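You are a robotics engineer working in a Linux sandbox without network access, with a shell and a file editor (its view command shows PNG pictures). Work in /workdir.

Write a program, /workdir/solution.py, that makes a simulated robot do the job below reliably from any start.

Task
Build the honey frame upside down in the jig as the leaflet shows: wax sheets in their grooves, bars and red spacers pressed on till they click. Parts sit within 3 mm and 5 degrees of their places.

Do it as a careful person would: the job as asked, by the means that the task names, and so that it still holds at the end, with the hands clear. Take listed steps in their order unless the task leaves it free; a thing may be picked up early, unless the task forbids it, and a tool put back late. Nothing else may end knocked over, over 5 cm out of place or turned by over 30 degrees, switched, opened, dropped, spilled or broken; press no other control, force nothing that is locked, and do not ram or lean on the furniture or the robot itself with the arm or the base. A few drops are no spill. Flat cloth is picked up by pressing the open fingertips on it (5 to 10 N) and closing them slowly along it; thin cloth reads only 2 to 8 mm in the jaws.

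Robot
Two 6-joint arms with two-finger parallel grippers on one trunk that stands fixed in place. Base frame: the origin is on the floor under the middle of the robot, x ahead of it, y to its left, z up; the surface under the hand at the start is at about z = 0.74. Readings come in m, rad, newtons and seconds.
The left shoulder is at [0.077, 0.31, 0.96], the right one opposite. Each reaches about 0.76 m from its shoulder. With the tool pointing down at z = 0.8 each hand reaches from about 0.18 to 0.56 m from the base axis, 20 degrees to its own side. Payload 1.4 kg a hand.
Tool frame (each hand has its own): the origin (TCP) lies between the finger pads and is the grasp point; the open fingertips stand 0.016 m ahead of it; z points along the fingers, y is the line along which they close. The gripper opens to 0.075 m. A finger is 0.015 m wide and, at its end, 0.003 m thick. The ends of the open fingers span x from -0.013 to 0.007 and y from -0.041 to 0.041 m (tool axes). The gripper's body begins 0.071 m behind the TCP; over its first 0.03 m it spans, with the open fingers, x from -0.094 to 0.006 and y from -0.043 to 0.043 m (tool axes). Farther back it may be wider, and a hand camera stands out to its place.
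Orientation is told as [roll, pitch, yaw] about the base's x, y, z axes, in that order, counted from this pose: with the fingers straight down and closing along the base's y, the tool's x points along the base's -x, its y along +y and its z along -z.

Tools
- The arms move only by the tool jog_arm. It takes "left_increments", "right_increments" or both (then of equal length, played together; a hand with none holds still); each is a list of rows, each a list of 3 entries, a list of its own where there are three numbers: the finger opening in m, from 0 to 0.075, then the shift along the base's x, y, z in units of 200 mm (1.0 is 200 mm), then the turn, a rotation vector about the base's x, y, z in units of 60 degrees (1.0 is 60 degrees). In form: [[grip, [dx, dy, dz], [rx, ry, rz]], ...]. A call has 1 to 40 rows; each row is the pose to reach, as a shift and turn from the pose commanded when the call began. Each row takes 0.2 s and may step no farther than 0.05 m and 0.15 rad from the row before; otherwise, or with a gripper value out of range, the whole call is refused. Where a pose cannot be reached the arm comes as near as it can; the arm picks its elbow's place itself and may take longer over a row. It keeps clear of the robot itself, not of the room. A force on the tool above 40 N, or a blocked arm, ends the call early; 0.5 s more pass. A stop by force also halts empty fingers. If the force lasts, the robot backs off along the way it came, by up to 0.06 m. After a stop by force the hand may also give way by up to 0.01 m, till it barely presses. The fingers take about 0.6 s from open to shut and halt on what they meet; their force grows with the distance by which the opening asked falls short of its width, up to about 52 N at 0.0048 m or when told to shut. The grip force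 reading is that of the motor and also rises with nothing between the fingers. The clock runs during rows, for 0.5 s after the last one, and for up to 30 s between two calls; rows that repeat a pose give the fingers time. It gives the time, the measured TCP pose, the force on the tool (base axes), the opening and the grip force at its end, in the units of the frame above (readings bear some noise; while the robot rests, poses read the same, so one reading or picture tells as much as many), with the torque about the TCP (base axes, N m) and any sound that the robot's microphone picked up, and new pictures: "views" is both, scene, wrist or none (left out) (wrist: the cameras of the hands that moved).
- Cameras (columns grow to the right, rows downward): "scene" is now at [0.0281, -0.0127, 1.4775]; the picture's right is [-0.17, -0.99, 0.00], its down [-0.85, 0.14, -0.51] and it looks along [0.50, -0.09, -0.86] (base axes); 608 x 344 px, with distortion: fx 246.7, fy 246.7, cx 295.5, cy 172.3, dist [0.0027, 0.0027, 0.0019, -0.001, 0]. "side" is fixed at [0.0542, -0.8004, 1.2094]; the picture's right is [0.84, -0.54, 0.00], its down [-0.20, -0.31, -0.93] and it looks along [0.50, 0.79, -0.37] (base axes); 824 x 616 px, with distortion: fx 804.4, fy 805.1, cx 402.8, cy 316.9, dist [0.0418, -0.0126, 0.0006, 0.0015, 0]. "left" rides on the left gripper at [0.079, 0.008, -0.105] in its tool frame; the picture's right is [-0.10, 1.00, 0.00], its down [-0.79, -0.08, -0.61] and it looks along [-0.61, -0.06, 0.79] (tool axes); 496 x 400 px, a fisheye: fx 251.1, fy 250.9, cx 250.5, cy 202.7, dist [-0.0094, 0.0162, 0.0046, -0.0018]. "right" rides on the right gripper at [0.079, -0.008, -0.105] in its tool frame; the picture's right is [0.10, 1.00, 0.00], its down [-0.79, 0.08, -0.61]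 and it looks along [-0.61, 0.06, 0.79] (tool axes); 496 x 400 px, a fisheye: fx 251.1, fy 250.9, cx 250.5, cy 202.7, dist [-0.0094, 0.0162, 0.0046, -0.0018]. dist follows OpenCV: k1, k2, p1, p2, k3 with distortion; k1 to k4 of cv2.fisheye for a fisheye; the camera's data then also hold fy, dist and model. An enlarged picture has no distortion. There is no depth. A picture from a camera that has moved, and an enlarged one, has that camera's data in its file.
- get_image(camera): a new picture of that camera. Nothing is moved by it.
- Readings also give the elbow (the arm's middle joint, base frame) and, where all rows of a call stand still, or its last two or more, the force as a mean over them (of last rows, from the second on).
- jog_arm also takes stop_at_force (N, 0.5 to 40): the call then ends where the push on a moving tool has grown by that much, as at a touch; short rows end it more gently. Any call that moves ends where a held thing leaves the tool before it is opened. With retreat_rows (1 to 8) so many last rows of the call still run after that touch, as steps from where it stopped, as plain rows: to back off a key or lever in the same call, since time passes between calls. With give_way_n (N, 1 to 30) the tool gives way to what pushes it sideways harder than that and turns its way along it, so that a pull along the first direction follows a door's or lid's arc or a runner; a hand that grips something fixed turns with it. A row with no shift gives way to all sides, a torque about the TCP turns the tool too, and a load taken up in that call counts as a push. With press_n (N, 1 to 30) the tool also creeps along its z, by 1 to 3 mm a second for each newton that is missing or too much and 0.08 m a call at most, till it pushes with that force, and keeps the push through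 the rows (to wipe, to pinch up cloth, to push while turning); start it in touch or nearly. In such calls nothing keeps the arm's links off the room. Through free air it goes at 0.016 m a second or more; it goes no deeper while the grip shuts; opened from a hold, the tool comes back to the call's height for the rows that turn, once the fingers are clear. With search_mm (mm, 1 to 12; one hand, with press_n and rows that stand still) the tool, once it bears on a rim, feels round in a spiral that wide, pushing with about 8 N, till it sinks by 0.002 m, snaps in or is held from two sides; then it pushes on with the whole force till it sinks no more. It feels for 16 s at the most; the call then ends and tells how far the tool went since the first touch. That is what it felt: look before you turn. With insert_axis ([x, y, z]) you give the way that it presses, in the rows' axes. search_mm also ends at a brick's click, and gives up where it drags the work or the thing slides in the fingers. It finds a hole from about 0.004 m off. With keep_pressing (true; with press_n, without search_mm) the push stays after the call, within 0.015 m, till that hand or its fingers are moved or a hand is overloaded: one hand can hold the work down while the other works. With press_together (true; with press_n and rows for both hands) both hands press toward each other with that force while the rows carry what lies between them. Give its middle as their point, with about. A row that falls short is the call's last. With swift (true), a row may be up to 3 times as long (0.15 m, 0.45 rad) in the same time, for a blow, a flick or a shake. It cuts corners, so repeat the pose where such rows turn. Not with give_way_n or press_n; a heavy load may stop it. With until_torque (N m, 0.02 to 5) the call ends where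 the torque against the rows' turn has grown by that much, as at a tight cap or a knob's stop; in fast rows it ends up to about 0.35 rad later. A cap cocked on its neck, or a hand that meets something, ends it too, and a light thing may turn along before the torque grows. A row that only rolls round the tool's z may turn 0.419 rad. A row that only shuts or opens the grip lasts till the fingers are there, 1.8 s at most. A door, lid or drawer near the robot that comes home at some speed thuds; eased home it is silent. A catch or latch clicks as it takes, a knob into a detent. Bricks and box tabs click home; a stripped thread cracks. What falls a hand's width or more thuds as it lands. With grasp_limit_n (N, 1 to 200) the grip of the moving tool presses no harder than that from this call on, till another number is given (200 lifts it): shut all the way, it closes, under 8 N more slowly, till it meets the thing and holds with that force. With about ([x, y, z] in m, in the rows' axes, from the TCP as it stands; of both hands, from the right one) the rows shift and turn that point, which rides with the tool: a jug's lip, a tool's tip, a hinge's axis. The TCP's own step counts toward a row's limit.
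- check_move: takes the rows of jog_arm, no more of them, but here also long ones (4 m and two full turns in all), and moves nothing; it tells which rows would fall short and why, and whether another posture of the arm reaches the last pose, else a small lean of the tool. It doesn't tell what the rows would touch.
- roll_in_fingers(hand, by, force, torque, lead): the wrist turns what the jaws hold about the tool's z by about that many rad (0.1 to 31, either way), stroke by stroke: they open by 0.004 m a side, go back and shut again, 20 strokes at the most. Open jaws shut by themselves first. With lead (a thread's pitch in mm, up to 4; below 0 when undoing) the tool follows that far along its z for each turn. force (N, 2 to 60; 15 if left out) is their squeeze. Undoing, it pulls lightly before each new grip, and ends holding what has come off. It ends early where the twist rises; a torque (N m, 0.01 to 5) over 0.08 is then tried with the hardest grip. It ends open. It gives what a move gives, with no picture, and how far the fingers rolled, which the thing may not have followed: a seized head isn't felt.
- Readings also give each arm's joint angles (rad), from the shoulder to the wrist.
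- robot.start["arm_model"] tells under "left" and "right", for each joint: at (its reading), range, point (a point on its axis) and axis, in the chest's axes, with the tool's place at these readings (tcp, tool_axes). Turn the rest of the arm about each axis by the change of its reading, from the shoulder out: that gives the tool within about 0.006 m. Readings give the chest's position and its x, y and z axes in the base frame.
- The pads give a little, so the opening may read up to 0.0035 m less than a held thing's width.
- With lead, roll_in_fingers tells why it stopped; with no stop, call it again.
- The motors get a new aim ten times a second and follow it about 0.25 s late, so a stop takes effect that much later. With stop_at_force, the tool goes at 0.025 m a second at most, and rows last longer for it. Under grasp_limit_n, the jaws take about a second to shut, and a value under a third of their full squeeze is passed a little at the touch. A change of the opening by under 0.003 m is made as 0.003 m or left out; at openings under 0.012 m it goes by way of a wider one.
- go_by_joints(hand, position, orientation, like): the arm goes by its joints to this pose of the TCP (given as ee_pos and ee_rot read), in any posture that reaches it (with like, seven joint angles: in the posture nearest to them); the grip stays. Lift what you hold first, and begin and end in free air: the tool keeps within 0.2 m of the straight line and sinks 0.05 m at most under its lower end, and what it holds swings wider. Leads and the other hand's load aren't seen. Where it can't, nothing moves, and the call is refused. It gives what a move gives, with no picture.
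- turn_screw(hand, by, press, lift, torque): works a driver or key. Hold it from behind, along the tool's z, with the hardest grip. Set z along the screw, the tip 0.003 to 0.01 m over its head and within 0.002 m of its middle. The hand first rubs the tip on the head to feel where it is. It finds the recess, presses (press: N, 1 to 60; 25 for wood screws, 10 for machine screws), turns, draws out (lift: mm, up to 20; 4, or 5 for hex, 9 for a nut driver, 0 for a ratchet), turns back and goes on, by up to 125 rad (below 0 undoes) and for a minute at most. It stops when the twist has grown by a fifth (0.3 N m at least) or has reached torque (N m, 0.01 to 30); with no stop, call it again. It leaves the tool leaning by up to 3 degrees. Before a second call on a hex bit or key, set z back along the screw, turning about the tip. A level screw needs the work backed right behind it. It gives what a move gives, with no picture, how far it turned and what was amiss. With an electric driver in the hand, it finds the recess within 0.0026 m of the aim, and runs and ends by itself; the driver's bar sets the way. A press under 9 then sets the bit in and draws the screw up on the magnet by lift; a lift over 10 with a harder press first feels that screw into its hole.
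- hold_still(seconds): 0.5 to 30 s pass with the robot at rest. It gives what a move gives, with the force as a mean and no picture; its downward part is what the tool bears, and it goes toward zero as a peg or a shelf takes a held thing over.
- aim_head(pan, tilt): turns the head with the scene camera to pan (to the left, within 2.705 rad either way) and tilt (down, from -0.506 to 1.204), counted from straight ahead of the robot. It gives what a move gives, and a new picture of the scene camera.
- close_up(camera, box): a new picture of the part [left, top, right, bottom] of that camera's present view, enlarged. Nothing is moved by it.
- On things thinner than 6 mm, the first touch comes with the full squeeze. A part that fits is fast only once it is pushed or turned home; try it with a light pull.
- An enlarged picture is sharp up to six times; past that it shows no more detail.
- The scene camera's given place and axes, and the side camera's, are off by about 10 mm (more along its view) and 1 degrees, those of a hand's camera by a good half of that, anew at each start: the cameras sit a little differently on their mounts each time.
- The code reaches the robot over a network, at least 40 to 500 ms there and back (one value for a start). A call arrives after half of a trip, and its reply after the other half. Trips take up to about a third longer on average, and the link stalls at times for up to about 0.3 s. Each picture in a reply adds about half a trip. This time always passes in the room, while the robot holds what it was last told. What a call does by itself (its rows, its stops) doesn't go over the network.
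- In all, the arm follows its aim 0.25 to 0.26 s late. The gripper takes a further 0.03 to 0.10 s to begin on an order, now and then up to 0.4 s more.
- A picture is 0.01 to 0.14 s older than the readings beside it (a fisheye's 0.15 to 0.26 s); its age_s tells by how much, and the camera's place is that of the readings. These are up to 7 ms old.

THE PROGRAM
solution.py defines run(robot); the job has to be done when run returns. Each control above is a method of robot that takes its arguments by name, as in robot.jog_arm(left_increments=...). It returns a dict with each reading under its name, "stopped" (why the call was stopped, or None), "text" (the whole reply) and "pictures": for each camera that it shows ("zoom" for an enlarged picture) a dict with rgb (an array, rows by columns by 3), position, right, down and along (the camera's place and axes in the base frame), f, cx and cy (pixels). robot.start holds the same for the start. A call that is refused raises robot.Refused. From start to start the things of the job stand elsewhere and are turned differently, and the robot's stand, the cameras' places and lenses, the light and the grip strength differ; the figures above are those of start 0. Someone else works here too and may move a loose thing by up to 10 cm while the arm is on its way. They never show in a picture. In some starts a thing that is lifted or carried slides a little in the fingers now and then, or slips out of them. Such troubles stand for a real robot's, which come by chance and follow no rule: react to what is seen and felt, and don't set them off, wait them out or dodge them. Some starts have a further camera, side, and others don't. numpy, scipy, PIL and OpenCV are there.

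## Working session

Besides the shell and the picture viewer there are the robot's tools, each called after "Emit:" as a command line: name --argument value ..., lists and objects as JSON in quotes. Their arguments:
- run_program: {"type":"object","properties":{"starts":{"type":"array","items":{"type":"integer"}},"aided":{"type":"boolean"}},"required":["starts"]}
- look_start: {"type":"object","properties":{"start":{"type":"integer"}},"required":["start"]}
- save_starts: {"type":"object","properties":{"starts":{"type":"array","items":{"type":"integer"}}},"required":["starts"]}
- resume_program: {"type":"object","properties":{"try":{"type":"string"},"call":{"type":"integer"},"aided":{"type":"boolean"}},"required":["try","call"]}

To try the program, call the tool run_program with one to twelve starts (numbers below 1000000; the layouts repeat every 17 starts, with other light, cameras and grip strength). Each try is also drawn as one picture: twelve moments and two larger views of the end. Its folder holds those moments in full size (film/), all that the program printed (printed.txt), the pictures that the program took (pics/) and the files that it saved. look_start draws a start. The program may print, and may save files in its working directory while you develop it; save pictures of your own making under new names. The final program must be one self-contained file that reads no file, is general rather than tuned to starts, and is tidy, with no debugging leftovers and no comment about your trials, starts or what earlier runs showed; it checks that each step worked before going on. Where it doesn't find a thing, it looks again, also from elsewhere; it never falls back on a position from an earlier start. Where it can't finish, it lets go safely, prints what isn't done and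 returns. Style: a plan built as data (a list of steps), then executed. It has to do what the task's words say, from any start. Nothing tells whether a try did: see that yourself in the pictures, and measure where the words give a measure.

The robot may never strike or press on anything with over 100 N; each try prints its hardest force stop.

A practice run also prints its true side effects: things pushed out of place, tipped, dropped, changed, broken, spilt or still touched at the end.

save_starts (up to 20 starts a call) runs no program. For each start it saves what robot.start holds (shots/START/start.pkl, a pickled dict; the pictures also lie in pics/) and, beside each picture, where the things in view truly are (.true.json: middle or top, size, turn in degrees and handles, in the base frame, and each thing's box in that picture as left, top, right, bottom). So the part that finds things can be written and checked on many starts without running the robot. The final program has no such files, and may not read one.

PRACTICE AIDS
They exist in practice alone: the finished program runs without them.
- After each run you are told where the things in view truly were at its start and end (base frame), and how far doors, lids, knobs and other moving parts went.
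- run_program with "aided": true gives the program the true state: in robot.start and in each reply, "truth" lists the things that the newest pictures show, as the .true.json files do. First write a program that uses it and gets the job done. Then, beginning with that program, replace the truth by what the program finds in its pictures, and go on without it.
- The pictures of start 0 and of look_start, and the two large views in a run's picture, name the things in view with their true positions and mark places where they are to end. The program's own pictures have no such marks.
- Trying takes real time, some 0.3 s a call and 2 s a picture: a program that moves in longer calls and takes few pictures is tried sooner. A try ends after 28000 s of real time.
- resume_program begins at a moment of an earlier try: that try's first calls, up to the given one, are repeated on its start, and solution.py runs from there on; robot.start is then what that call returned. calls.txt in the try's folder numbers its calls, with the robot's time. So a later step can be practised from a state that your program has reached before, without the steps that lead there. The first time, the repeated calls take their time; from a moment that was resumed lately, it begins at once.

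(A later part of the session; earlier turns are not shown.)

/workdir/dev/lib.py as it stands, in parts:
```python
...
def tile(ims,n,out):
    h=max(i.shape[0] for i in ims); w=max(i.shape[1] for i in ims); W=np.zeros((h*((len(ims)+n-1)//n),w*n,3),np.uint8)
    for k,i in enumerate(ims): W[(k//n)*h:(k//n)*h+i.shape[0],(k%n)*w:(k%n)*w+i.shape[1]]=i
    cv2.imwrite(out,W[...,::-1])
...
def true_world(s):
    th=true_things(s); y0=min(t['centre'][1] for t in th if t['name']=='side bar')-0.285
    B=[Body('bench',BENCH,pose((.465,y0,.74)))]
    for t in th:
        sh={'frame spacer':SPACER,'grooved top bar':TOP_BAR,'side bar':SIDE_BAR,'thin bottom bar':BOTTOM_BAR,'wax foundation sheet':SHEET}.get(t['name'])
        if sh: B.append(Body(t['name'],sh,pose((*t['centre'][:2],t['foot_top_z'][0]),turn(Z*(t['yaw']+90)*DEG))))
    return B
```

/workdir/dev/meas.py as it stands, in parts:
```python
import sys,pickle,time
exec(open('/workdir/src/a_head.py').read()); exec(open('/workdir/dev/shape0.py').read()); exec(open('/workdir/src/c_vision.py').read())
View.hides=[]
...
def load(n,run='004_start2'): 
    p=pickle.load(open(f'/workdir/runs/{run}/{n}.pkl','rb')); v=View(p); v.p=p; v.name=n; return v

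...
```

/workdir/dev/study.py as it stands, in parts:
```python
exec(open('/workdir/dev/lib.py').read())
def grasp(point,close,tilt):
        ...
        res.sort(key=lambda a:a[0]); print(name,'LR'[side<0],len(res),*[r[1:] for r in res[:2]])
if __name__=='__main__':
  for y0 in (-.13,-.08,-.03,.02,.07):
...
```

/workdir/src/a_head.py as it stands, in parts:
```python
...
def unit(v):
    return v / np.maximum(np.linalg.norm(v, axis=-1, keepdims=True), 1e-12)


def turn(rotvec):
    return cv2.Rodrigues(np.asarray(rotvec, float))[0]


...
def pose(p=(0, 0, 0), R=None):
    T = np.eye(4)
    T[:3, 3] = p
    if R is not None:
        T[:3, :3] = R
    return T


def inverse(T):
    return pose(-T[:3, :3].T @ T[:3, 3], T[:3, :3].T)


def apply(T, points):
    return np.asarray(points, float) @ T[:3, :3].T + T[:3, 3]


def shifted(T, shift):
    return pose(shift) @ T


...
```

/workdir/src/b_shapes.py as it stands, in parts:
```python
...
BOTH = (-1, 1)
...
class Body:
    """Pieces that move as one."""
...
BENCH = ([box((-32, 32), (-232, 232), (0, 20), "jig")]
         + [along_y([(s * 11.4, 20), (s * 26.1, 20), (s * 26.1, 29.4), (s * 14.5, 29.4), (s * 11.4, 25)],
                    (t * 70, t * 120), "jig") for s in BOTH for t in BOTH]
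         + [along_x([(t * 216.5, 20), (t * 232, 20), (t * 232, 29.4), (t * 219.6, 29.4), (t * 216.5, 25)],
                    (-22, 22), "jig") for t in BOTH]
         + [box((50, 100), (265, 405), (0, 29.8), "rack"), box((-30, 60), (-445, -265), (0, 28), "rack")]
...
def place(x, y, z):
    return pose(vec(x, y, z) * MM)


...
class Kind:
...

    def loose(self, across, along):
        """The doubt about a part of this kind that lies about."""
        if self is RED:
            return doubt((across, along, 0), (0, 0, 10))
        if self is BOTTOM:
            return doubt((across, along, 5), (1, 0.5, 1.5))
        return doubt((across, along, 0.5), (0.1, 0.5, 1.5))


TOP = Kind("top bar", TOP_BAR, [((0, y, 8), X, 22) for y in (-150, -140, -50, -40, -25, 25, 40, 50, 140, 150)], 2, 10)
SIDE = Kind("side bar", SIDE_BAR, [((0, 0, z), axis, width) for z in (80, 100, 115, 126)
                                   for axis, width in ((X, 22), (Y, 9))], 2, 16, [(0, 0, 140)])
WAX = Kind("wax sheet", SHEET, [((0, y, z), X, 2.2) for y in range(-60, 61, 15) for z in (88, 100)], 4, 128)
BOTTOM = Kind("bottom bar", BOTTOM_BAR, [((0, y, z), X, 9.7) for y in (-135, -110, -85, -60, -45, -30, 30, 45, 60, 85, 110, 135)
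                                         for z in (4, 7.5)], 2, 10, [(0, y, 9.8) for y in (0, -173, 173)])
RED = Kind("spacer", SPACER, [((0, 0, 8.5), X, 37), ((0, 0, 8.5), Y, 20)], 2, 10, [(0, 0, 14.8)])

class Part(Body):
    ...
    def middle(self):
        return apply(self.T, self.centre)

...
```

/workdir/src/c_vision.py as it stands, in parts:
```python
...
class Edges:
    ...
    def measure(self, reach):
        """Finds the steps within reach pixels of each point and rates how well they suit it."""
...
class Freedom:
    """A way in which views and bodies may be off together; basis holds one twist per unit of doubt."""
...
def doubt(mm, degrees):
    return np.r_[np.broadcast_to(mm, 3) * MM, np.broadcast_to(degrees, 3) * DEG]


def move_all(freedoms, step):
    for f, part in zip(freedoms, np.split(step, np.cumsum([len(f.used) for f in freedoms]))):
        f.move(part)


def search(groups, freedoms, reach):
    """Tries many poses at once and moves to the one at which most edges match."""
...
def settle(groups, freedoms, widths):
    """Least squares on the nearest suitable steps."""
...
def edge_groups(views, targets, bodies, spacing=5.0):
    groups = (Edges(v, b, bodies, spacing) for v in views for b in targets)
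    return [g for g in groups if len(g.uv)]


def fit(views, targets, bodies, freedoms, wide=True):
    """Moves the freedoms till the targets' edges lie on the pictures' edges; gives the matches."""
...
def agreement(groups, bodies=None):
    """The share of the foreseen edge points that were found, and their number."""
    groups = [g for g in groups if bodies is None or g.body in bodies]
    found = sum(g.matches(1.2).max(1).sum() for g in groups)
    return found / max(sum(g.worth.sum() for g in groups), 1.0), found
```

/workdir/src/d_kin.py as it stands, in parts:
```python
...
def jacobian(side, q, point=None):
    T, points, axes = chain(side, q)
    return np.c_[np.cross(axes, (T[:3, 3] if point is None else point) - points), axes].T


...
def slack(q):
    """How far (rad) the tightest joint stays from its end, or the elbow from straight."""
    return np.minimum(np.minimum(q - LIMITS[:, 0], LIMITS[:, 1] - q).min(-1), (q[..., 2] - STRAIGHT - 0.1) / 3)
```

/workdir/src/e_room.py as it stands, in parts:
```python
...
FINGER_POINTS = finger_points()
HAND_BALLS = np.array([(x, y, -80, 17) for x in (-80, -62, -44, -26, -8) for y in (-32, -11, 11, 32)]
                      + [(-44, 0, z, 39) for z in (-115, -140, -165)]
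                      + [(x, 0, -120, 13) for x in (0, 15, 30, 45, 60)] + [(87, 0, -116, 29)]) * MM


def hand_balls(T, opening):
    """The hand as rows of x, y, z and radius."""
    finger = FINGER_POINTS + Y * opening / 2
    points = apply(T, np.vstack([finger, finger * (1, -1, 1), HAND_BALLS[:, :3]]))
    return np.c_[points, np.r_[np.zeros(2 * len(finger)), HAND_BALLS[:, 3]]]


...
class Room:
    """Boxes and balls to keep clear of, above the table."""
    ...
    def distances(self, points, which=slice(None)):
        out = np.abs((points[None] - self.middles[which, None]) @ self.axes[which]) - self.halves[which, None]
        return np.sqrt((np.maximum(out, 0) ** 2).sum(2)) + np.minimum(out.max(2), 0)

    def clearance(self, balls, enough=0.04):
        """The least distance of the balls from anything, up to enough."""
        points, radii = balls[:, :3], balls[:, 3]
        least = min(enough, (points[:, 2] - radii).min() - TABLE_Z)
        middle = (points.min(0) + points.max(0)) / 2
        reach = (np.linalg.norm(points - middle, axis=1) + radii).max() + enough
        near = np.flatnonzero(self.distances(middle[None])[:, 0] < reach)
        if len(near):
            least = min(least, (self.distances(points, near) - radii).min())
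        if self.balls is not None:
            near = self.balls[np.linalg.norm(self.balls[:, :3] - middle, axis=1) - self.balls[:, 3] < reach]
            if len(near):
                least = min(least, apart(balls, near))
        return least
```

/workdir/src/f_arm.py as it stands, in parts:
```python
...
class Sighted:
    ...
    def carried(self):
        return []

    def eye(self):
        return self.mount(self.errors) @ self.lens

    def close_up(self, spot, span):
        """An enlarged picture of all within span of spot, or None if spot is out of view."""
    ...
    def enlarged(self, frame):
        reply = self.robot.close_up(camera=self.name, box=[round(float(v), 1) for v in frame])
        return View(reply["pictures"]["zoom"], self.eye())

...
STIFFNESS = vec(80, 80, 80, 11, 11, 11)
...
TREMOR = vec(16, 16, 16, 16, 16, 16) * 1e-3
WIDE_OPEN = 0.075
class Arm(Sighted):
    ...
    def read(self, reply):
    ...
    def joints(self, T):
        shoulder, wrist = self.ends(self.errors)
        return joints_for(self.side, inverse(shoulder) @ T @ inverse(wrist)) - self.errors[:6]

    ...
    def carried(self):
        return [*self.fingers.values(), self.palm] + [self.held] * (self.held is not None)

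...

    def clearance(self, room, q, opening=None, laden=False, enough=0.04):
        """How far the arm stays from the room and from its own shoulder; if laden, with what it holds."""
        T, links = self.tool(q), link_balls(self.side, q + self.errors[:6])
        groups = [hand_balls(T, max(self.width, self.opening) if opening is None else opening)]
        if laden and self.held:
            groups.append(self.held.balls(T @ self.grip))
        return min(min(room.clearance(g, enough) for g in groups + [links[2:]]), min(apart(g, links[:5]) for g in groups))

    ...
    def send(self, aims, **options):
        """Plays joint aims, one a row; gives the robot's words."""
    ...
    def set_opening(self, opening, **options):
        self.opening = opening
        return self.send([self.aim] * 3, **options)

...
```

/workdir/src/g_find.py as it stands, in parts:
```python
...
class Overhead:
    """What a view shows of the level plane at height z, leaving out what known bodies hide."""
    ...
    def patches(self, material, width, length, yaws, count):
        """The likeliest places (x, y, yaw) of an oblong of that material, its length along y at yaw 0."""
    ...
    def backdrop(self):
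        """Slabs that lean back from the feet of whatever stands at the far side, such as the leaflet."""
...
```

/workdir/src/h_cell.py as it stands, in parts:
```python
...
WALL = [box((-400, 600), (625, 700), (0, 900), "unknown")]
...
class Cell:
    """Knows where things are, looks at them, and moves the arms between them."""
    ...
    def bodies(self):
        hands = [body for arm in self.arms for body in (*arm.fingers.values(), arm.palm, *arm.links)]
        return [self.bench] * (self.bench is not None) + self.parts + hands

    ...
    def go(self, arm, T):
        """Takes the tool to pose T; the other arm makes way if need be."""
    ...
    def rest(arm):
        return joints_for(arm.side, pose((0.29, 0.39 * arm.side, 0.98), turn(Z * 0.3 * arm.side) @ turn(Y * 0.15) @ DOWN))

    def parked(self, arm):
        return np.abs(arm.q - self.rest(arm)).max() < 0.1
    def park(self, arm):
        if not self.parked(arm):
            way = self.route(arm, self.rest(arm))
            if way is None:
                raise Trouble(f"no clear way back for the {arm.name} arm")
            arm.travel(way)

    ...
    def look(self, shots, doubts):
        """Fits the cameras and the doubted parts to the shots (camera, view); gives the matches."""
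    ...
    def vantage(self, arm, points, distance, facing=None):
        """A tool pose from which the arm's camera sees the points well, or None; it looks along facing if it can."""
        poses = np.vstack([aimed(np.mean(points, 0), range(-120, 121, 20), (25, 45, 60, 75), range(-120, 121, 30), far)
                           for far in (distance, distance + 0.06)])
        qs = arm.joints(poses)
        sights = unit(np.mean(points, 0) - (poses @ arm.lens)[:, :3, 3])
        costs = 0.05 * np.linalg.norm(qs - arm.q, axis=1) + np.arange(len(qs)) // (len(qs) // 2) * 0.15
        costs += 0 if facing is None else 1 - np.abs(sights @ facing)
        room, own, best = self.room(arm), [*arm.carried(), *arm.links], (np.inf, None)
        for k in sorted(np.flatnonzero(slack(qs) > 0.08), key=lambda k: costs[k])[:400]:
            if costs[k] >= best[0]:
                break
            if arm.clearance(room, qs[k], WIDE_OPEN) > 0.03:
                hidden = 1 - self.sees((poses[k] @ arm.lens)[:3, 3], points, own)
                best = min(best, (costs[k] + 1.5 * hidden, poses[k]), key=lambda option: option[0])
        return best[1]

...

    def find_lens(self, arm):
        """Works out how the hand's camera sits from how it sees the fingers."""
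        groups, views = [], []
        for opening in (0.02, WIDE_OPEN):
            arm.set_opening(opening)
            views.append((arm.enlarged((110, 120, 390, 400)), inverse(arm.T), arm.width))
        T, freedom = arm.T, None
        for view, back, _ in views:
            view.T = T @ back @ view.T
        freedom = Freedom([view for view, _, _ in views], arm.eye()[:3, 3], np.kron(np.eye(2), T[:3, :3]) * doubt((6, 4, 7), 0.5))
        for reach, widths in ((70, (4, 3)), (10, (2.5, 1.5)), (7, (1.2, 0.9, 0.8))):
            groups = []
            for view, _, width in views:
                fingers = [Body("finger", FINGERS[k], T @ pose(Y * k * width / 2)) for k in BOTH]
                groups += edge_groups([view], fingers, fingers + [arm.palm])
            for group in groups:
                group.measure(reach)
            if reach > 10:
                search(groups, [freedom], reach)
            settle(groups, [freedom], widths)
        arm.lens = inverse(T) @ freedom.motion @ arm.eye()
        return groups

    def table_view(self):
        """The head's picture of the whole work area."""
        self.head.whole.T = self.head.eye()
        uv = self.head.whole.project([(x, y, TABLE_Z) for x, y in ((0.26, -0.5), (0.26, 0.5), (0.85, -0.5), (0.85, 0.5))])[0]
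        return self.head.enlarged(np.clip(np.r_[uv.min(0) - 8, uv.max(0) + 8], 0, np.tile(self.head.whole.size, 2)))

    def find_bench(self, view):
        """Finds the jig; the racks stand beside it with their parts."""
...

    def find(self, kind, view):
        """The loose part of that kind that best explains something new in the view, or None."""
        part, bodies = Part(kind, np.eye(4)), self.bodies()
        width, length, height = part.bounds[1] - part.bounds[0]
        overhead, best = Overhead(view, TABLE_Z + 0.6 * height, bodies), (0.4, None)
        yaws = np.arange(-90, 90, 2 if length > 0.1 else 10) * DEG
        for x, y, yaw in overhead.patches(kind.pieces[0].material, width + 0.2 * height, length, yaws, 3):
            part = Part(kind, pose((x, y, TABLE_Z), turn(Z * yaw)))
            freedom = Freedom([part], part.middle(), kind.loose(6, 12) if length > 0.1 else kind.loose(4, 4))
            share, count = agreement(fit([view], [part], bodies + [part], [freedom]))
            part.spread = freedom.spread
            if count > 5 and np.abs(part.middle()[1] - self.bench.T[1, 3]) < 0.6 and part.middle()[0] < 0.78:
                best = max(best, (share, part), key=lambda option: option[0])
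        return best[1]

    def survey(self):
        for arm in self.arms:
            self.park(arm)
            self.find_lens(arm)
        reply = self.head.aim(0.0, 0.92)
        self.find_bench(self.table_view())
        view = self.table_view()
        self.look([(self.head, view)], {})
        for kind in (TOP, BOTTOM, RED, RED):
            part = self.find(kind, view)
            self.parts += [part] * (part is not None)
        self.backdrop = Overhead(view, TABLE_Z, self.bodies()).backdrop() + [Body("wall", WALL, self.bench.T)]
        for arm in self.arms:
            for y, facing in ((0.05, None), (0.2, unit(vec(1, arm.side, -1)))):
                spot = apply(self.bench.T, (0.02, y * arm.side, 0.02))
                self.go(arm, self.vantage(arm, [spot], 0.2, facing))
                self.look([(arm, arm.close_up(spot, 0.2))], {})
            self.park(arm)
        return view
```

View /tmp/o.png

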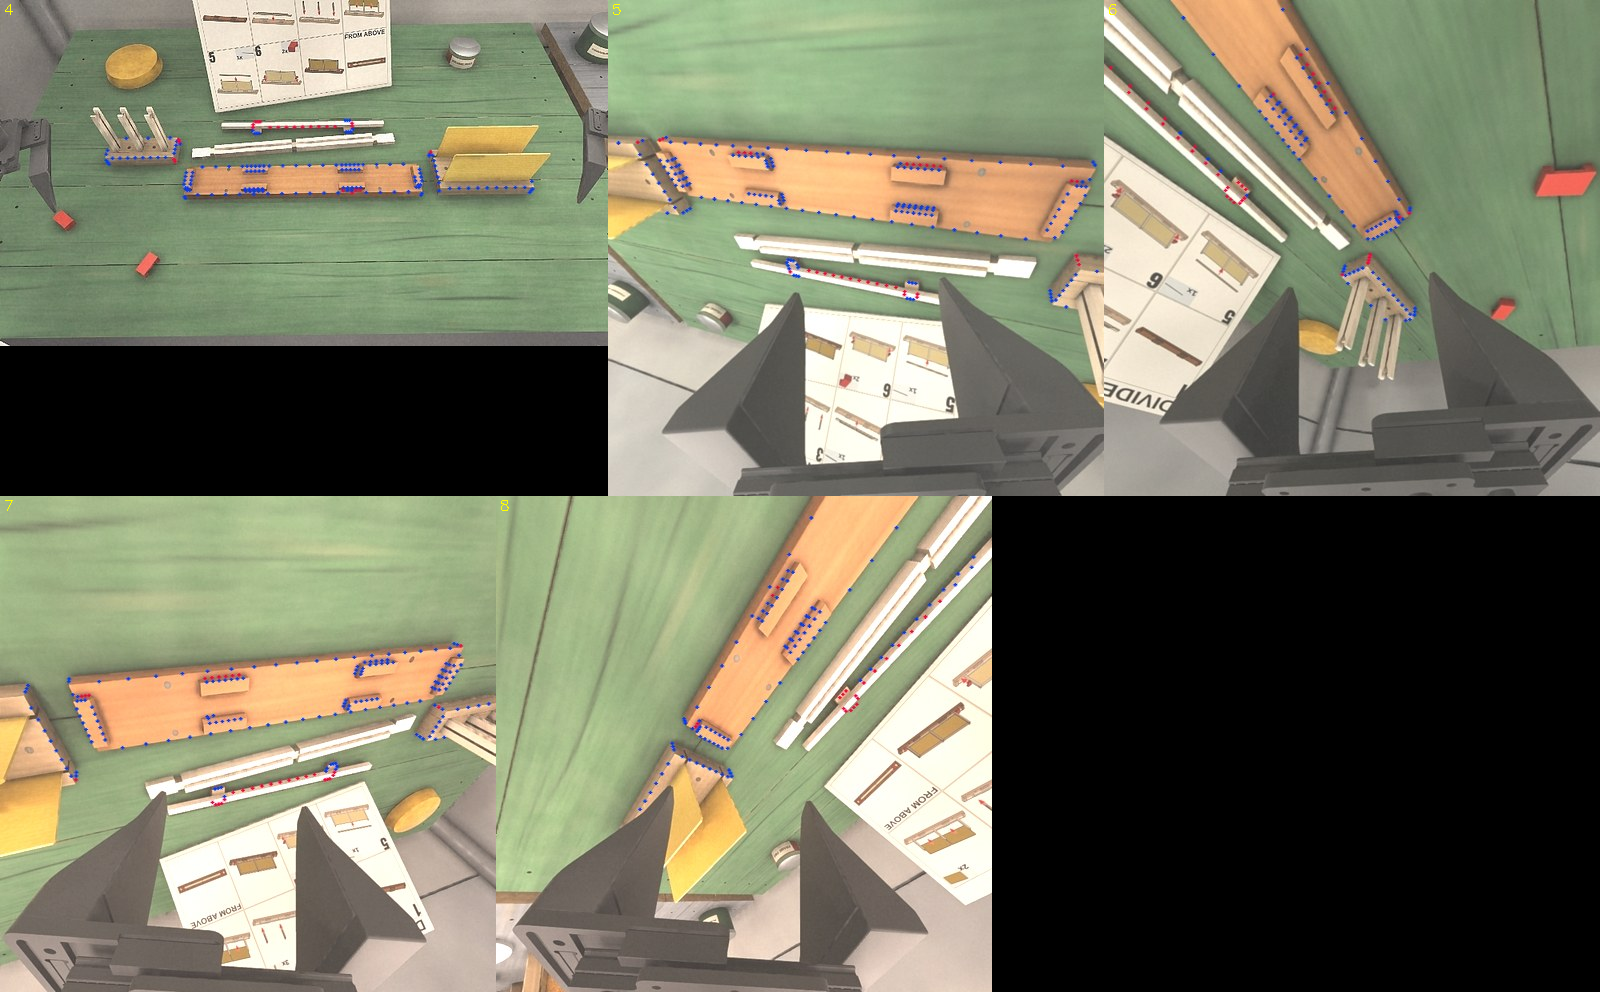

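```bash
cd /workdir && python - <<'EOF'
s=open('src/h_cell.py').read()
i=s.index('    def find_lens'); j=s.index('    def table_view')
s=s[:i]+'''    def find_lens(self, arm):
        """Works out how the hand's camera sits from how it sees the fingers."""
        shots, groups = [], []
        for opening in (WIDE_OPEN, 0.02):
            arm.set_opening(opening)
            hand = [Body(body.name, body.pieces, body.T) for body in arm.carried()]
            shots.append((arm.enlarged((110, 120, 390, 400)), hand))
        freedom = Freedom([view for view, _ in shots], arm.eye()[:3, 3], turned(arm.T, doubt((6, 4, 7), 0.5)))
        for reach, widths in ((70, (4, 3)), (10, (2.5, 1.5)), (7, (1.2, 0.9, 0.8))):
            groups = [group for view, hand in shots for group in edge_groups([view], hand[:2], hand)]
            for group in groups:
                group.measure(reach)
            if reach > 10:
                search(groups, [freedom], reach)
            settle(groups, [freedom], widths)
        arm.lens = inverse(arm.T) @ freedom.motion @ arm.eye()
        return groups

'''+s[j:]
i=s.index('    def find(self'); 
s=s[:i]+'''    def find(self, kind, view):
        """The loose part of that kind that best explains something new in the head's view, or None."""
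        bodies, (low, high) = self.bodies(), Part(kind, np.eye(4)).bounds
        width, length, height = high - low
        overhead, best = Overhead(view, TABLE_Z + 0.6 * height, bodies), (0.4, None)
        yaws = np.arange(-90, 90, 2 if length > 0.1 else 10) * DEG
        for x, y, yaw in overhead.patches(kind.pieces[0].material, width + 0.2 * height, length, yaws, 3):
            if best[0] > 0.6 or x > 0.78 or abs(y - self.bench.T[1, 3]) > 0.6:
                continue
            near = self.head.close_up(vec(x, y, TABLE_Z), 0.3 * length + 0.03)
            for rise in (0, 0.01)[:1 + (kind is BOTTOM)]:
                spot = vec(x, y, TABLE_Z)
                part = Part(kind, pose(spot + (view.T[:3, 3] - spot) * rise / (view.T[2, 3] - TABLE_Z), turn(Z * yaw)))
                freedom = Freedom([part], part.middle(), kind.loose(5))
                share, count = agreement(fit([near], [part], bodies + [part], [freedom]))
                part.spread = freedom.spread
                if count > 6:
                    best = max(best, (share, part), key=lambda option: option[0])
        return best[1]

    def survey(self):
        for arm in self.arms:
            self.go(arm, pose((0.29, 0.39 * arm.side, 0.98), turn(Z * 0.3 * arm.side) @ turn(Y * 0.15) @ DOWN))
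            self.find_lens(arm)
            self.park(arm)
        self.head.aim(0.0, 0.92)
        view = self.table_view()
        self.find_bench(view)
        for kind in (TOP, BOTTOM, RED, RED):
            part = self.find(kind, view)
            self.parts += [part] * (part is not None)
        self.backdrop = Overhead(view, TABLE_Z, self.bodies()).backdrop() + [Body("wall", WALL, self.bench.T)]
        for arm in self.arms:
            for y, facing in ((0.05, None), (0.2, unit(vec(1, arm.side, -1)))):
                spot = apply(self.bench.T, (0.04, y * arm.side, 0.02))
                self.go(arm, self.vantage(arm, [spot], 0.2, facing))
                bars = {part: part.kind.loose(2) for part in self.parts if part.kind in (TOP, BOTTOM)}
                self.look([(arm, arm.close_up(spot, 0.2))], bars)
            self.park(arm)
'''
s=s.replace("pose((0.29, 0.39 * arm.side, 0.98), turn(Z * 0.3 * arm.side) @ turn(Y * 0.15) @ DOWN))\n\n    def parked","pose((0.24, 0.42 * arm.side, 1.0), turn(Z * 0.6 * arm.side) @ DOWN))\n\n    def parked")
s=s.replace("if arm.clearance(room, qs[k], WIDE_OPEN) > 0.03:","if arm.clearance(room, qs[k]) > 0.03:")
open('src/h_cell.py','w').write(s)
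s=open('src/b_shapes.py').read()
i=s.index('    def loose'); j=s.index('TOP = Kind')
s=s[:i]+'''    def loose(self, mm):
        """The doubt about a part of this kind that lies about, give or take some mm."""
        if self is RED:
            return doubt((mm, mm, 0), (0, 0, min(3 * mm, 20)))
        if self is BOTTOM:
            return doubt((mm, 2 * mm, 3), (1, 0.5, 0.3 * mm))
        return doubt((mm, 2 * mm, 0.3), (0.1, 0.3, 0.3 * mm))


'''+s[j:]
open('src/b_shapes.py','w').write(s)
s=open('src/c_vision.py').read()
s=s.replace('''def move_all(''','''def turned(T, sizes):
    """A doubt that is given along the axes of T."""
    return np.kron(np.eye(2), T[:3, :3]) * sizes


def move_all(''')
open('src/c_vision.py','w').write(s)
s=open('src/f_arm.py').read()
s+='''
    def bear(self, T, force, point, tremor=0.0, rows=6):
        """Aims at pose T and adds the force at point, which the soft joints make by aiming beyond it."""
        q = self.joints(T)
        aim, start = q + self.lead + jacobian(self.side, q + self.errors[:6], point)[:3].T @ force / STIFFNESS, self.aim
        ramp = int(np.abs(aim - start).max() / 0.04) + 1
        shake = [aim + tremor * TREMOR * (-1) ** k * min(1, 2 - 2 * k / rows) for k in range(rows + 1)]
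        return self.send([start + (aim - start) * k / ramp for k in range(1, ramp)] + shake + [aim])
'''
open('src/f_arm.py','w').write(s)
EOF
cat > src/i_hold.py <<'EOF'


# ---------------------------------------------------------------- choosing how to hold a part

@dataclass(eq=False)
class Berth:
    """A pose in which a part lies or is to lie, and how high it has to be lifted to be free there."""
    T: np.ndarray
    entry: float
    final: bool = False


@dataclass(eq=False)
class Hold:
    arm: Arm
    tool: np.ndarray     # the tool's pose in the part's frame
    width: float
    cost: float
    end: np.ndarray = None    # the part's pose when it is let go


def holds_on(part, T):
    """Tool poses in the frame of a part that lies at T, with the width between the pads and a price for each."""
    up, poses, widths, prices = T[2, :3], [], [], []
    skews = (0, -7, 7, -13, 13, -18, 18, -22, 22, -26, 26) if part.kind in (TOP, BOTTOM) else (0,)
    angles = np.array(list(itertools.product(skews, range(-95, 96, 5)))) * DEG
    leans = Rotation.from_euler("XY", angles).as_matrix()
    for (point, axis, width), sign in itertools.product(part.kind.holds, BOTH):
        if abs(axis @ up) > 0.5:
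            continue
        point, close = vec(*point) * MM, sign * axis
        down = unit(close * (close @ up) - up)
        tools = np.tile(pose(point), (len(leans), 1, 1))
        tools[:, :3, :3] = np.c_[np.cross(close, down), close, down] @ leans
        tools = tools @ pose(-Z * 0.01)
        tips = np.array([(x, y * (width / 2 + 2), 16, 1000) for x in (-4.1, 7) for y in BOTH]) * MM
        lowest = ((T @ tools)[:, 2] @ tips.T).min(1)
        tools[:, :3, 3] += np.maximum(TABLE_Z + 1.5 * MM - lowest, 0)[:, None] * up
        poses.append(tools)
        widths.append(np.full(len(leans), width * MM))
        prices.append(1.5 * np.abs(angles[:, 0]) + 0.1 * angles[:, 1] ** 2
                      + 2 * np.linalg.norm(np.cross(point - part.centre, up)))
    return np.vstack(poses), np.concatenate(widths), np.concatenate(prices)


def tightness(qs):
    least = np.min([slack(q) for q in qs], axis=0)
    return np.where(least < 0.03, np.inf, 12 * np.maximum(0.2 - least, 0) ** 2 + 4 * np.maximum(0.08 - least, 0))


def crowding(arm, room, T, opening):
    """The price of a tool pose for being near things; the fingertips may be close to what the part lies on."""
    free = arm.clearance(room, arm.joints(shifted(T, Z * 6 * MM)), opening, enough=0.02)
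    return np.inf if free < 5 * MM else 40 * max(0.012 - free, 0)


def leverage(arm, T, point):
    """The lever that an upright force at point has on the soft wrist joints."""
    return np.linalg.norm(jacobian(arm.side, arm.joints(T), point)[2, 3:])


def letting_go(arm, room, part, tool, width, berth):
    """The price of the best way to bring a part so held into a berth, and the pose in which it is then let go."""
    best = np.inf, None
    for twin in part.twins:
        end = berth.T @ twin
        price = tightness(arm.joints(np.array([end @ tool, shifted(end @ tool, Z * (berth.entry + 0.008))])))
        price += 1.5 * leverage(arm, end @ tool, end[:3, 3]) * bool(berth.final and part.kind.presses)
        for short in np.arange(0, 0.071 if part.kind is WAX else 0.001, 0.01):
            if price + 8 * short < best[0]:
                cost = price + 8 * short + crowding(arm, room, shifted(end @ tool, Z * short), width + 0.012)
                best = min(best, (cost, shifted(end, Z * short)), key=lambda option: option[0])
    return best


def best_hold(cell, part, source, berth):
    """The cheapest hold by which one arm takes the part from one berth to the other, or None."""
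    tools, widths, prices = holds_on(part, source.T)
    itself, best = Room([Body("part", part.pieces)]), None
    for arm in cell.arms:
        room = cell.room(arm, without=[part], alone=True)
        starts = source.T @ tools
        costs = prices + tightness([arm.joints(starts), arm.joints(shifted(starts, Z * (source.entry + 0.008)))])
        ends = [tightness([arm.joints(shifted(berth.T @ twin @ tools, Z * rise)) for rise in (0, berth.entry + 0.008)])
                for twin in part.twins]
        least = costs + np.min(ends, axis=0)
        for k in np.argsort(least)[:500]:
            if least[k] >= (best.cost if best else np.inf):
                break
            if itself.clearance(np.c_[apply(tools[k], HAND_BALLS[:, :3]), HAND_BALLS[:, 3]], floor=-np.inf) < 0.012:
                continue
            cost = costs[k] + crowding(arm, room, starts[k], widths[k] + 0.022)
            if cost < (best.cost if best else np.inf):
                price, end = letting_go(arm, room, part, tools[k], widths[k], berth)
                if cost + price < (best.cost if best else np.inf):
                    best = Hold(arm, tools[k], widths[k], cost + price, end)
    return best
EOF
sed -i 's/def clearance(self, balls, enough=0.04):/def clearance(self, balls, enough=0.04, floor=TABLE_Z):/; s/min() - TABLE_Z)/min() - floor)/' src/e_room.py
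cat > dev/study2.py <<'EOF'
exec(open('/workdir/dev/lib.py').read())
class Fake:
    def __init__(s,k): s.start=pickle.load(open(f'/workdir/shots/{k}/start.pkl','rb'))
KIND={'frame spacer':RED,'grooved top bar':TOP,'side bar':SIDE,'thin bottom bar':BOTTOM,'wax foundation sheet':WAX}
def fake_cell(s):
    c=Cell(Fake(s)); W=true_world(s); c.bench=Body('bench',BENCH,W[0].T,False); c.parts=[Part(KIND[b.name],b.T) for b in W[1:]]; c.backdrop=[Body('wall',WALL,c.bench.T)]
    return c
def desc(h,p):
    if not h: return 'NONE'
    T=p.T@h.tool; return f"{h.arm.name[0]}{h.cost:.2f}@{(apply(h.tool,Z*.01)*1e3).round().astype(int).tolist()} t{np.degrees(np.arccos(-T[2,2])):.0f} k{np.degrees(np.arcsin(abs(T[2,1]))):.0f}".replace(', ',',')
if __name__=='__main__':
  for s in range(17):
    c=fake_cell(s); out=[]; t=time.time()
    for kind,seat in [(TOP,(0,0,20)),(SIDE,(0,-173.75,20)),(SIDE,(0,0,20)),(SIDE,(0,173.75,20)),(WAX,(0,86.9,32)),(WAX,(0,-86.9,32)),(BOTTOM,(0,0,150)),(RED,(0,189,20)),(RED,(0,-189,20))]:
        ps=[p for p in c.parts if p.kind is kind and not p.seated]; p=min(ps,key=lambda p:p.T[0,3]+p.T[1,3])
        B=Berth(c.bench.T@place(*seat),kind.entry*MM,True)
        h=best_hold(c,p,Berth(p.T,.025 if kind in(SIDE,WAX) else .01),B); out.append(desc(h,p)); p.T=B.T; p.seated=True
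    print(s,round(c.bench.T[1,3],2),' | '.join(out),f'{time.time()-t:.0f}s')
EOF
python dev/study2.py
```

```text
0 -0.03 NONE | NONE | l0.52@[0,0,80] t40 k0 | l0.01@[0,0,80] t10 k0 | r0.21@[0,-15,100] t65 k0 | r0.05@[0,0,88] t35 k0 | r0.65@[0,-30,7] t31 k7 | NONE | NONE 1s
1 -0.08 r0.42@[0,25,8] t15 k0 | NONE | NONE | l0.01@[0,0,80] t10 k0 | r0.12@[0,-15,88] t45 k0 | r0.08@[0,0,88] t45 k0 | r0.83@[0,-30,10] t31 k7 | NONE | NONE 1s
2 0.02 l0.44@[0,25,10] t30 k0 | NONE | l0.15@[0,0,80] t35 k0 | l0.02@[0,0,80] t15 k0 | NONE | r0.04@[0,0,88] t35 k0 | l0.69@[0,45,7] t31 k7 | NONE | NONE 1s
3 -0.03 r0.47@[0,-25,9] t30 k0 | NONE | l0.52@[0,0,80] t40 k0 | l0.01@[0,0,80] t10 k0 | r0.21@[0,-15,100] t65 k0 | r0.05@[0,0,88] t35 k0 | r0.67@[0,-30,7] t31 k7 | NONE | NONE 1s
4 -0.03 r0.95@[0,-140,9] t9 k7 | NONE | l0.52@[0,0,80] t40 k0 | l0.01@[0,0,80] t10 k0 | r0.21@[0,-15,100] t65 k0 | r0.05@[0,0,88] t35 k0 | r0.59@[0,-30,7] t31 k7 | NONE | NONE 1s
5 0.07 l0.42@[0,25,8] t15 k0 | NONE | l0.03@[0,0,80] t15 k0 | l0.04@[0,0,80] t15 k0 | NONE | r0.05@[0,0,88] t40 k0 | l0.70@[0,30,7] t31 k7 | NONE | NONE 1s
6 -0.03 NONE | NONE | l0.52@[0,0,80] t40 k0 | l0.01@[0,0,80] t10 k0 | r0.21@[0,-15,100] t65 k0 | r0.05@[0,0,88] t35 k0 | NONE | NONE | NONE 1s
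7 0.02 NONE | NONE | l0.15@[0,0,80] t35 k0 | l0.02@[0,0,80] t15 k0 | NONE | r0.04@[0,0,88] t35 k0 | r0.44@[0,-30,10] t35 k0 | NONE | NONE 1s
8 0.02 r0.44@[0,-25,10] t30 k0 | NONE | l0.15@[0,0,80] t35 k0 | l0.02@[0,0,80] t15 k0 | NONE | r0.04@[0,0,88] t35 k0 | r0.46@[0,-30,10] t35 k0 | NONE | NONE 2s
9 -0.03 r0.63@[0,150,8] t0 k0 | NONE | l0.52@[0,0,80] t40 k0 | l0.01@[0,0,80] t10 k0 | r0.21@[0,-15,100] t65 k0 | r0.05@[0,0,88] t35 k0 | l0.48@[0,30,11] t40 k0 | NONE | NONE 1s
10 -0.08 r0.42@[0,25,8] t10 k0 | NONE | NONE | l0.01@[0,0,80] t10 k0 | r0.12@[0,-15,88] t45 k0 | r0.08@[0,0,88] t45 k0 | r0.37@[0,30,10] t35 k0 | NONE | NONE 2s
11 -0.13 r0.38@[0,-25,8] t0 k0 | NONE | r1.14@[0,0,126] t85 k0 | l0.09@[0,0,80] t25 k0 | r0.08@[0,-15,88] t40 k0 | r0.24@[0,-45,88] t20 k0 | r0.48@[0,-30,8] t9 k7 | NONE | NONE 2s
12 -0.03 r0.44@[0,-25,10] t30 k0 | NONE | l0.52@[0,0,80] t40 k0 | l0.01@[0,0,80] t10 k0 | r0.21@[0,-15,100] t65 k0 | r0.05@[0,0,88] t35 k0 | r0.66@[0,-30,7] t31 k7 | NONE | NONE 1s
13 -0.03 r0.45@[0,-25,10] t35 k0 | NONE | l0.52@[0,0,80] t40 k0 | l0.01@[0,0,80] t10 k0 | r0.21@[0,-15,100] t65 k0 | r0.05@[0,0,88] t35 k0 | r0.65@[0,-30,7] t31 k7 | NONE | NONE 1s
14 -0.08 r0.45@[0,25,10] t35 k0 | NONE | NONE | l0.01@[0,0,80] t10 k0 | r0.12@[0,-15,88] t45 k0 | r0.08@[0,0,88] t45 k0 | r0.33@[0,30,10] t30 k0 | NONE | NONE 1s
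15 0.07 l0.43@[0,25,10] t25 k0 | NONE | l0.03@[0,0,80] t15 k0 | l0.04@[0,0,80] t15 k0 | NONE | r0.05@[0,0,88] t40 k0 | l0.57@[0,30,7] t21 k7 | NONE | NONE 1s
16 -0.03 r0.46@[0,-25,10] t35 k0 | NONE | l0.52@[0,0,80] t40 k0 | l0.01@[0,0,80] t10 k0 | r0.21@[0,-15,100] t65 k0 | r0.05@[0,0,88] t35 k0 | NONE | NONE | NONE 1s
```

```bash
cd /workdir && sed -i 's/groups + \[links\[2:\]\]/groups + [links[4:]]/' src/f_arm.py && cat > /tmp/a.py <<'EOF'
exec(open('/workdir/dev/study2.py').read().split("if __name__")[0])
c=fake_cell(2)
for kind,seat in [(TOP,(0,0,20)),(SIDE,(0,-173.75,20)),(SIDE,(0,0,20)),(SIDE,(0,173.75,20)),(WAX,(0,86.9,32)),(WAX,(0,-86.9,32)),(BOTTOM,(0,0,150))]:
    p=[p for p in c.parts if p.kind is kind and not p.seated][0]; p.T=c.bench.T@place(*seat); p.seated=True
p=[p for p in c.parts if p.kind is RED][0]
for sg in (1,-1):
  S=c.bench.T@place(0,189*sg,20); tools,w,pr=holds_on(p,S)
  for arm in c.arms:
    room=c.room(arm,[p],True)
    for k in range(len(tools)):
        T=S@tools[k]; q=arm.joints(T)
        if slack(q)>0.03 and w[k]>.03:
            hb=hand_balls(shifted(T,Z*.006),w[k]+.012); d=room.distances(hb[:,:3])-hb[:,3]; i=np.unravel_index(d.argmin(),d.shape)
            if d.min()>-.012: print(sg,arm.name,'z',T[:3,2],'x',T[:3,0],f'{slack(q):.2f} {d.min()*1e3:.1f}',i[0],apply(inverse(T),hb[i[1],:3])*1e3)
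EOF
python /tmp/a.py
```

```text
1 left z [ 0.   -0.26 -0.97] x [ 0.   -0.97  0.26] 0.45 -10.1 19 [  88.55    0.   -121.8 ]
1 left z [ 0.   -0.34 -0.94] x [ 0.   -0.94  0.34] 0.45 -6.1 19 [  89.05    0.   -121.64]
1 left z [ 0.   -0.42 -0.91] x [ 0.   -0.91  0.42] 0.45 -3.3 19 [  89.54    0.   -121.44]
1 left z [ 0.   -0.5  -0.87] x [ 0.   -0.87  0.5 ] 0.44 -1.9 18 [  90.     0.  -121.2]
1 left z [ 0.   -0.57 -0.82] x [ 0.   -0.82  0.57] 0.44 1.0 18 [  90.44    0.   -120.91]
1 left z [ 0.   -0.64 -0.77] x [ 0.   -0.77  0.64] 0.43 4.3 7 [-25.04  25.4  -15.6 ]
1 left z [ 0.   -0.71 -0.71] x [ 0.   -0.71  0.71] 0.42 0.5 8 [-75.76 -49.5  -66.24]
1 left z [ 0.   -0.77 -0.64] x [ 0.   -0.64  0.77] 0.41 0.5 8 [-75.4  -49.5  -65.86]
1 left z [ 0.   -0.82 -0.57] x [ 0.   -0.57  0.82] 0.39 0.5 8 [-75.09 -49.5  -65.44]
1 left z [ 0.   -0.87 -0.5 ] x [ 0.   -0.5   0.87] 0.37 -0.0 1 [-23.7  25.4 -14. ]
1 left z [ 0.   -0.91 -0.42] x [ 0.   -0.42  0.91] 0.35 -2.8 1 [-23.46  25.4  -13.54]
1 left z [ 0.   -0.94 -0.34] x [ 0.   -0.34  0.94] 0.32 -5.5 1 [-23.26  25.4  -13.05]
1 left z [ 0.   -0.97 -0.26] x [ 0.   -0.26  0.97] 0.28 -6.6 1 [-23.1   25.4  -12.55]
1 left z [ 0.   -0.98 -0.17] x [ 0.   -0.17  0.98] 0.04 -6.6 1 [-22.99  25.4  -12.04]
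1 left z [ 0.   -0.94 -0.34] x [ 0.    0.34 -0.94] 0.07 5.9 1 [ 1.36 24.5  13.95]
1 left z [ 0.   -0.91 -0.42] x [ 0.    0.42 -0.91] 0.20 5.6 1 [ 1.56 24.5  13.46]
1 left z [ 0.   -0.87 -0.5 ] x [ 0.    0.5  -0.87] 0.29 5.4 1 [ 1.8 24.5 13. ]
1 left z [ 0.   -0.82 -0.57] x [ 0.    0.57 -0.82] 0.36 5.3 1 [ 2.09 24.5  12.56]
1 left z [ 0.   -0.77 -0.64] x [ 0.    0.64 -0.77] 0.42 5.3 1 [ 2.4  24.5  12.14]
1 left z [ 0.   -0.71 -0.71] x [ 0.    0.71 -0.71] 0.45 0.8 18 [-84.24 -11.   -84.24]
1 left z [ 0.   -0.64 -0.77] x [ 0.    0.77 -0.64] 0.45 -9.7 18 [-83.86 -11.   -84.6 ]
-1 right z [ 0.    0.77 -0.64] x [ 0.   -0.64 -0.77] 0.46 -8.2 9 [  82.4     0.   -119.86]
-1 right z [ 0.    0.71 -0.71] x [ 0.   -0.71 -0.71] 0.46 0.8 16 [-84.24 -11.   -84.24]
-1 right z [ 0.    0.64 -0.77] x [ 0.   -0.77 -0.64] 0.46 -9.7 16 [-83.86 -11.   -84.6 ]
-1 right z [ 0.    0.26 -0.97] x [0.   0.97 0.26] 0.37 -10.1 19 [  88.55    0.   -121.8 ]
-1 right z [ 0.    0.34 -0.94] x [0.   0.94 0.34] 0.40 -6.1 19 [  89.05    0.   -121.64]
-1 right z [ 0.    0.42 -0.91] x [0.   0.91 0.42] 0.43 -3.3 19 [  89.54    0.   -121.44]
-1 right z [ 0.    0.5  -0.87] x [0.   0.87 0.5 ] 0.45 -1.9 16 [  90.     0.  -121.2]
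-1 right z [ 0.    0.57 -0.82] x [0.   0.82 0.57] 0.45 1.0 16 [  90.44    0.   -120.91]
-1 right z [ 0.    0.64 -0.77] x [0.   0.77 0.64] 0.45 4.3 6 [-25.04  25.4  -15.6 ]
-1 right z [ 0.    0.71 -0.71] x [0.   0.71 0.71] 0.44 -3.4 9 [-75.76 -11.   -84.24]
```

```bash
cd /workdir && python - <<'EOF'
s=open('src/e_room.py').read()
s=s.replace('''+ [(x, 0, -120, 13) for x in (0, 15, 30, 45, 60)] + [(87, 0, -116, 29)]) * MM''','''+ [(x, 0, -120, 10) for x in (0, 12, 24, 36, 48, 60)]
                      + [(88 + x, y, -117 + z, 11) for x, z in ((1.4, 9.8), (9.8, -1.4), (-1.4, -9.8), (-9.8, 1.4))
                         for y in (-16, 0, 16)]) * MM''')
s=s.replace('''def hand_balls(T, opening):
    """The hand as rows of x, y, z and radius."""
    finger = FINGER_POINTS + Y * opening / 2
    points = apply(T, np.vstack([finger, finger * (1, -1, 1), HAND_BALLS[:, :3]]))
    return np.c_[points, np.r_[np.zeros(2 * len(finger)), HAND_BALLS[:, 3]]]''','''def hand_balls(T, opening, grace=0.0):
    """The hand as rows of x, y, z and radius; grace lifts the fingers, which may be close to what is under them."""
    finger = FINGER_POINTS + Y * opening / 2
    fingers = apply(T, np.vstack([finger, finger * (1, -1, 1)])) + Z * grace
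    return np.vstack([np.c_[fingers, np.zeros(len(fingers))], np.c_[apply(T, HAND_BALLS[:, :3]), HAND_BALLS[:, 3]]])''')
open('src/e_room.py','w').write(s)
s=open('src/f_arm.py').read()
s=s.replace("laden=False, enough=0.04):","laden=False, enough=0.04, grace=0.0):").replace("if opening is None else opening)]","if opening is None else opening, grace)]")
open('src/f_arm.py','w').write(s)
s=open('src/i_hold.py').read()
s=s.replace('''    """The price of a tool pose for being near things; the fingertips may be close to what the part lies on."""
    free = arm.clearance(room, arm.joints(shifted(T, Z * 6 * MM)), opening, enough=0.02)
    return np.inf if free < 5 * MM else 40 * max(0.012 - free, 0)''','''    """The price of a tool pose for being near things."""
    free = arm.clearance(room, arm.joints(T), opening, enough=0.02, grace=8 * MM)
    return np.inf if free < 4 * MM else 60 * max(0.009 - free, 0)''')
open('src/i_hold.py','w').write(s)
s=open('src/b_shapes.py').read()
s=s.replace("[((0, 0, 8.5), X, 37), ((0, 0, 8.5), Y, 20)]","[((0, 0, 9), X, 37), ((0, 0, 12.5), X, 37), ((0, 0, 9), Y, 20)]")
open('src/b_shapes.py','w').write(s)
EOF
python dev/study2.py
```

```text
0 -0.03 r0.74@[0,25,13] t32 k13 | NONE | l0.08@[0,0,80] t20 k0 | l0.01@[0,0,80] t10 k0 | r0.11@[0,-15,88] t50 k0 | r0.05@[0,0,88] t35 k0 | r0.59@[0,-30,4] t41 k7 | NONE | NONE 1s
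1 -0.08 r0.06@[0,25,8] t15 k0 | r0.68@[0,0,126] t80 k0 | l0.15@[0,0,80] t30 k0 | l0.01@[0,0,80] t10 k0 | r0.09@[0,-15,88] t45 k0 | r0.08@[0,0,88] t45 k0 | r0.64@[0,-45,11] t45 k7 | l0.30@[0,0,12] t30 k0 | NONE 1s
2 0.02 l0.08@[0,25,10] t30 k0 | l0.29@[0,0,80] t50 k0 | l0.03@[0,0,80] t15 k0 | l0.02@[0,0,80] t15 k0 | r0.14@[0,-15,88] t55 k0 | r0.04@[0,0,88] t35 k0 | l0.63@[0,45,4] t41 k7 | l0.24@[0,0,12] t35 k0 | NONE 1s
3 -0.03 r0.11@[0,-25,9] t30 k0 | NONE | l0.08@[0,0,80] t20 k0 | l0.01@[0,0,80] t10 k0 | r0.11@[0,-15,88] t50 k0 | r0.05@[0,0,88] t35 k0 | r0.62@[0,-30,4] t41 k7 | l0.28@[0,0,12] t50 k0 | NONE 1s
4 -0.03 r0.36@[0,-25,10] t30 k0 | NONE | l0.08@[0,0,80] t20 k0 | l0.01@[0,0,80] t10 k0 | r0.11@[0,-15,88] t50 k0 | r0.05@[0,0,88] t35 k0 | r0.52@[0,-30,4] t41 k7 | l0.28@[0,0,12] t50 k0 | NONE 1s
5 0.07 l0.06@[0,25,8] t15 k0 | l0.20@[0,0,80] t40 k0 | l0.03@[0,0,80] t15 k0 | l0.04@[0,0,80] t15 k0 | r0.90@[0,0,88] t55 k0 | r0.05@[0,0,88] t40 k0 | l0.60@[0,30,8] t28 k13 | l0.38@[0,0,12] t50 k0 | NONE 1s
6 -0.03 l1.36@[0,-50,15] t46 k26 | NONE | l0.08@[0,0,80] t20 k0 | l0.01@[0,0,80] t10 k0 | r0.11@[0,-15,88] t50 k0 | r0.05@[0,0,88] t35 k0 | r0.93@[0,-30,12] t42 k13 | NONE | NONE 1s
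7 0.02 l1.26@[0,-140,14] t48 k18 | l0.29@[0,0,80] t50 k0 | l0.03@[0,0,80] t15 k0 | l0.02@[0,0,80] t15 k0 | r0.14@[0,-15,88] t55 k0 | r0.04@[0,0,88] t35 k0 | r0.19@[0,30,10] t35 k0 | l0.28@[0,0,12] t50 k0 | NONE 1s
8 0.02 l0.05@[0,25,8] t5 k0 | l0.29@[0,0,80] t50 k0 | l0.03@[0,0,80] t15 k0 | l0.02@[0,0,80] t15 k0 | r0.14@[0,-15,88] t55 k0 | r0.04@[0,0,88] t35 k0 | r0.28@[0,-30,10] t35 k0 | l0.24@[0,0,12] t35 k0 | NONE 1s
9 -0.03 r0.07@[0,25,8] t5 k0 | NONE | l0.08@[0,0,80] t20 k0 | l0.01@[0,0,80] t10 k0 | r0.11@[0,-15,88] t50 k0 | r0.05@[0,0,88] t35 k0 | l0.30@[0,30,11] t40 k0 | l0.42@[0,0,12] t30 k0 | NONE 1s
10 -0.08 r0.05@[0,25,8] t0 k0 | r0.68@[0,0,126] t80 k0 | l0.15@[0,0,80] t30 k0 | l0.01@[0,0,80] t10 k0 | r0.09@[0,-15,88] t45 k0 | r0.08@[0,0,88] t45 k0 | r0.19@[0,30,10] t35 k0 | NONE | NONE 1s
11 -0.13 r0.05@[0,-25,8] t10 k0 | r0.45@[0,0,80] t65 k0 | l0.23@[0,0,80] t45 k0 | l0.01@[0,0,80] t10 k0 | r0.05@[0,0,88] t35 k0 | r0.24@[0,-45,88] t20 k0 | r0.44@[0,30,4] t41 k7 | l0.25@[0,0,12] t35 k0 | NONE 1s
12 -0.03 r0.08@[0,-25,10] t30 k0 | NONE | l0.08@[0,0,80] t20 k0 | l0.01@[0,0,80] t10 k0 | r0.11@[0,-15,88] t50 k0 | r0.05@[0,0,88] t35 k0 | r0.60@[0,-30,4] t41 k7 | l0.45@[0,0,11] t50 k0 | NONE 1s
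13 -0.03 r0.09@[0,-25,10] t35 k0 | NONE | l0.08@[0,0,80] t20 k0 | l0.01@[0,0,80] t10 k0 | r0.11@[0,-15,88] t50 k0 | r0.05@[0,0,88] t35 k0 | r0.59@[0,-30,4] t41 k7 | l0.24@[0,0,12] t35 k0 | NONE 1s
14 -0.08 r0.05@[0,-25,8] t0 k0 | r0.68@[0,0,126] t80 k0 | l0.15@[0,0,80] t30 k0 | l0.01@[0,0,80] t10 k0 | r0.09@[0,-15,88] t45 k0 | r0.08@[0,0,88] t45 k0 | r0.15@[0,30,10] t30 k0 | l0.28@[0,0,12] t50 k0 | NONE 1s
15 0.07 l0.07@[0,25,10] t25 k0 | l0.20@[0,0,80] t40 k0 | l0.03@[0,0,80] t15 k0 | l0.04@[0,0,80] t15 k0 | r0.90@[0,0,88] t55 k0 | r0.05@[0,0,88] t40 k0 | l0.52@[0,30,4] t41 k7 | l0.25@[0,0,12] t35 k0 | NONE 1s
16 -0.03 r0.10@[0,-25,10] t35 k0 | NONE | l0.08@[0,0,80] t20 k0 | l0.01@[0,0,80] t10 k0 | r0.11@[0,-15,88] t50 k0 | r0.05@[0,0,88] t35 k0 | r1.00@[0,-30,12] t43 k18 | l0.28@[0,0,12] t50 k0 | NONE 1s
```

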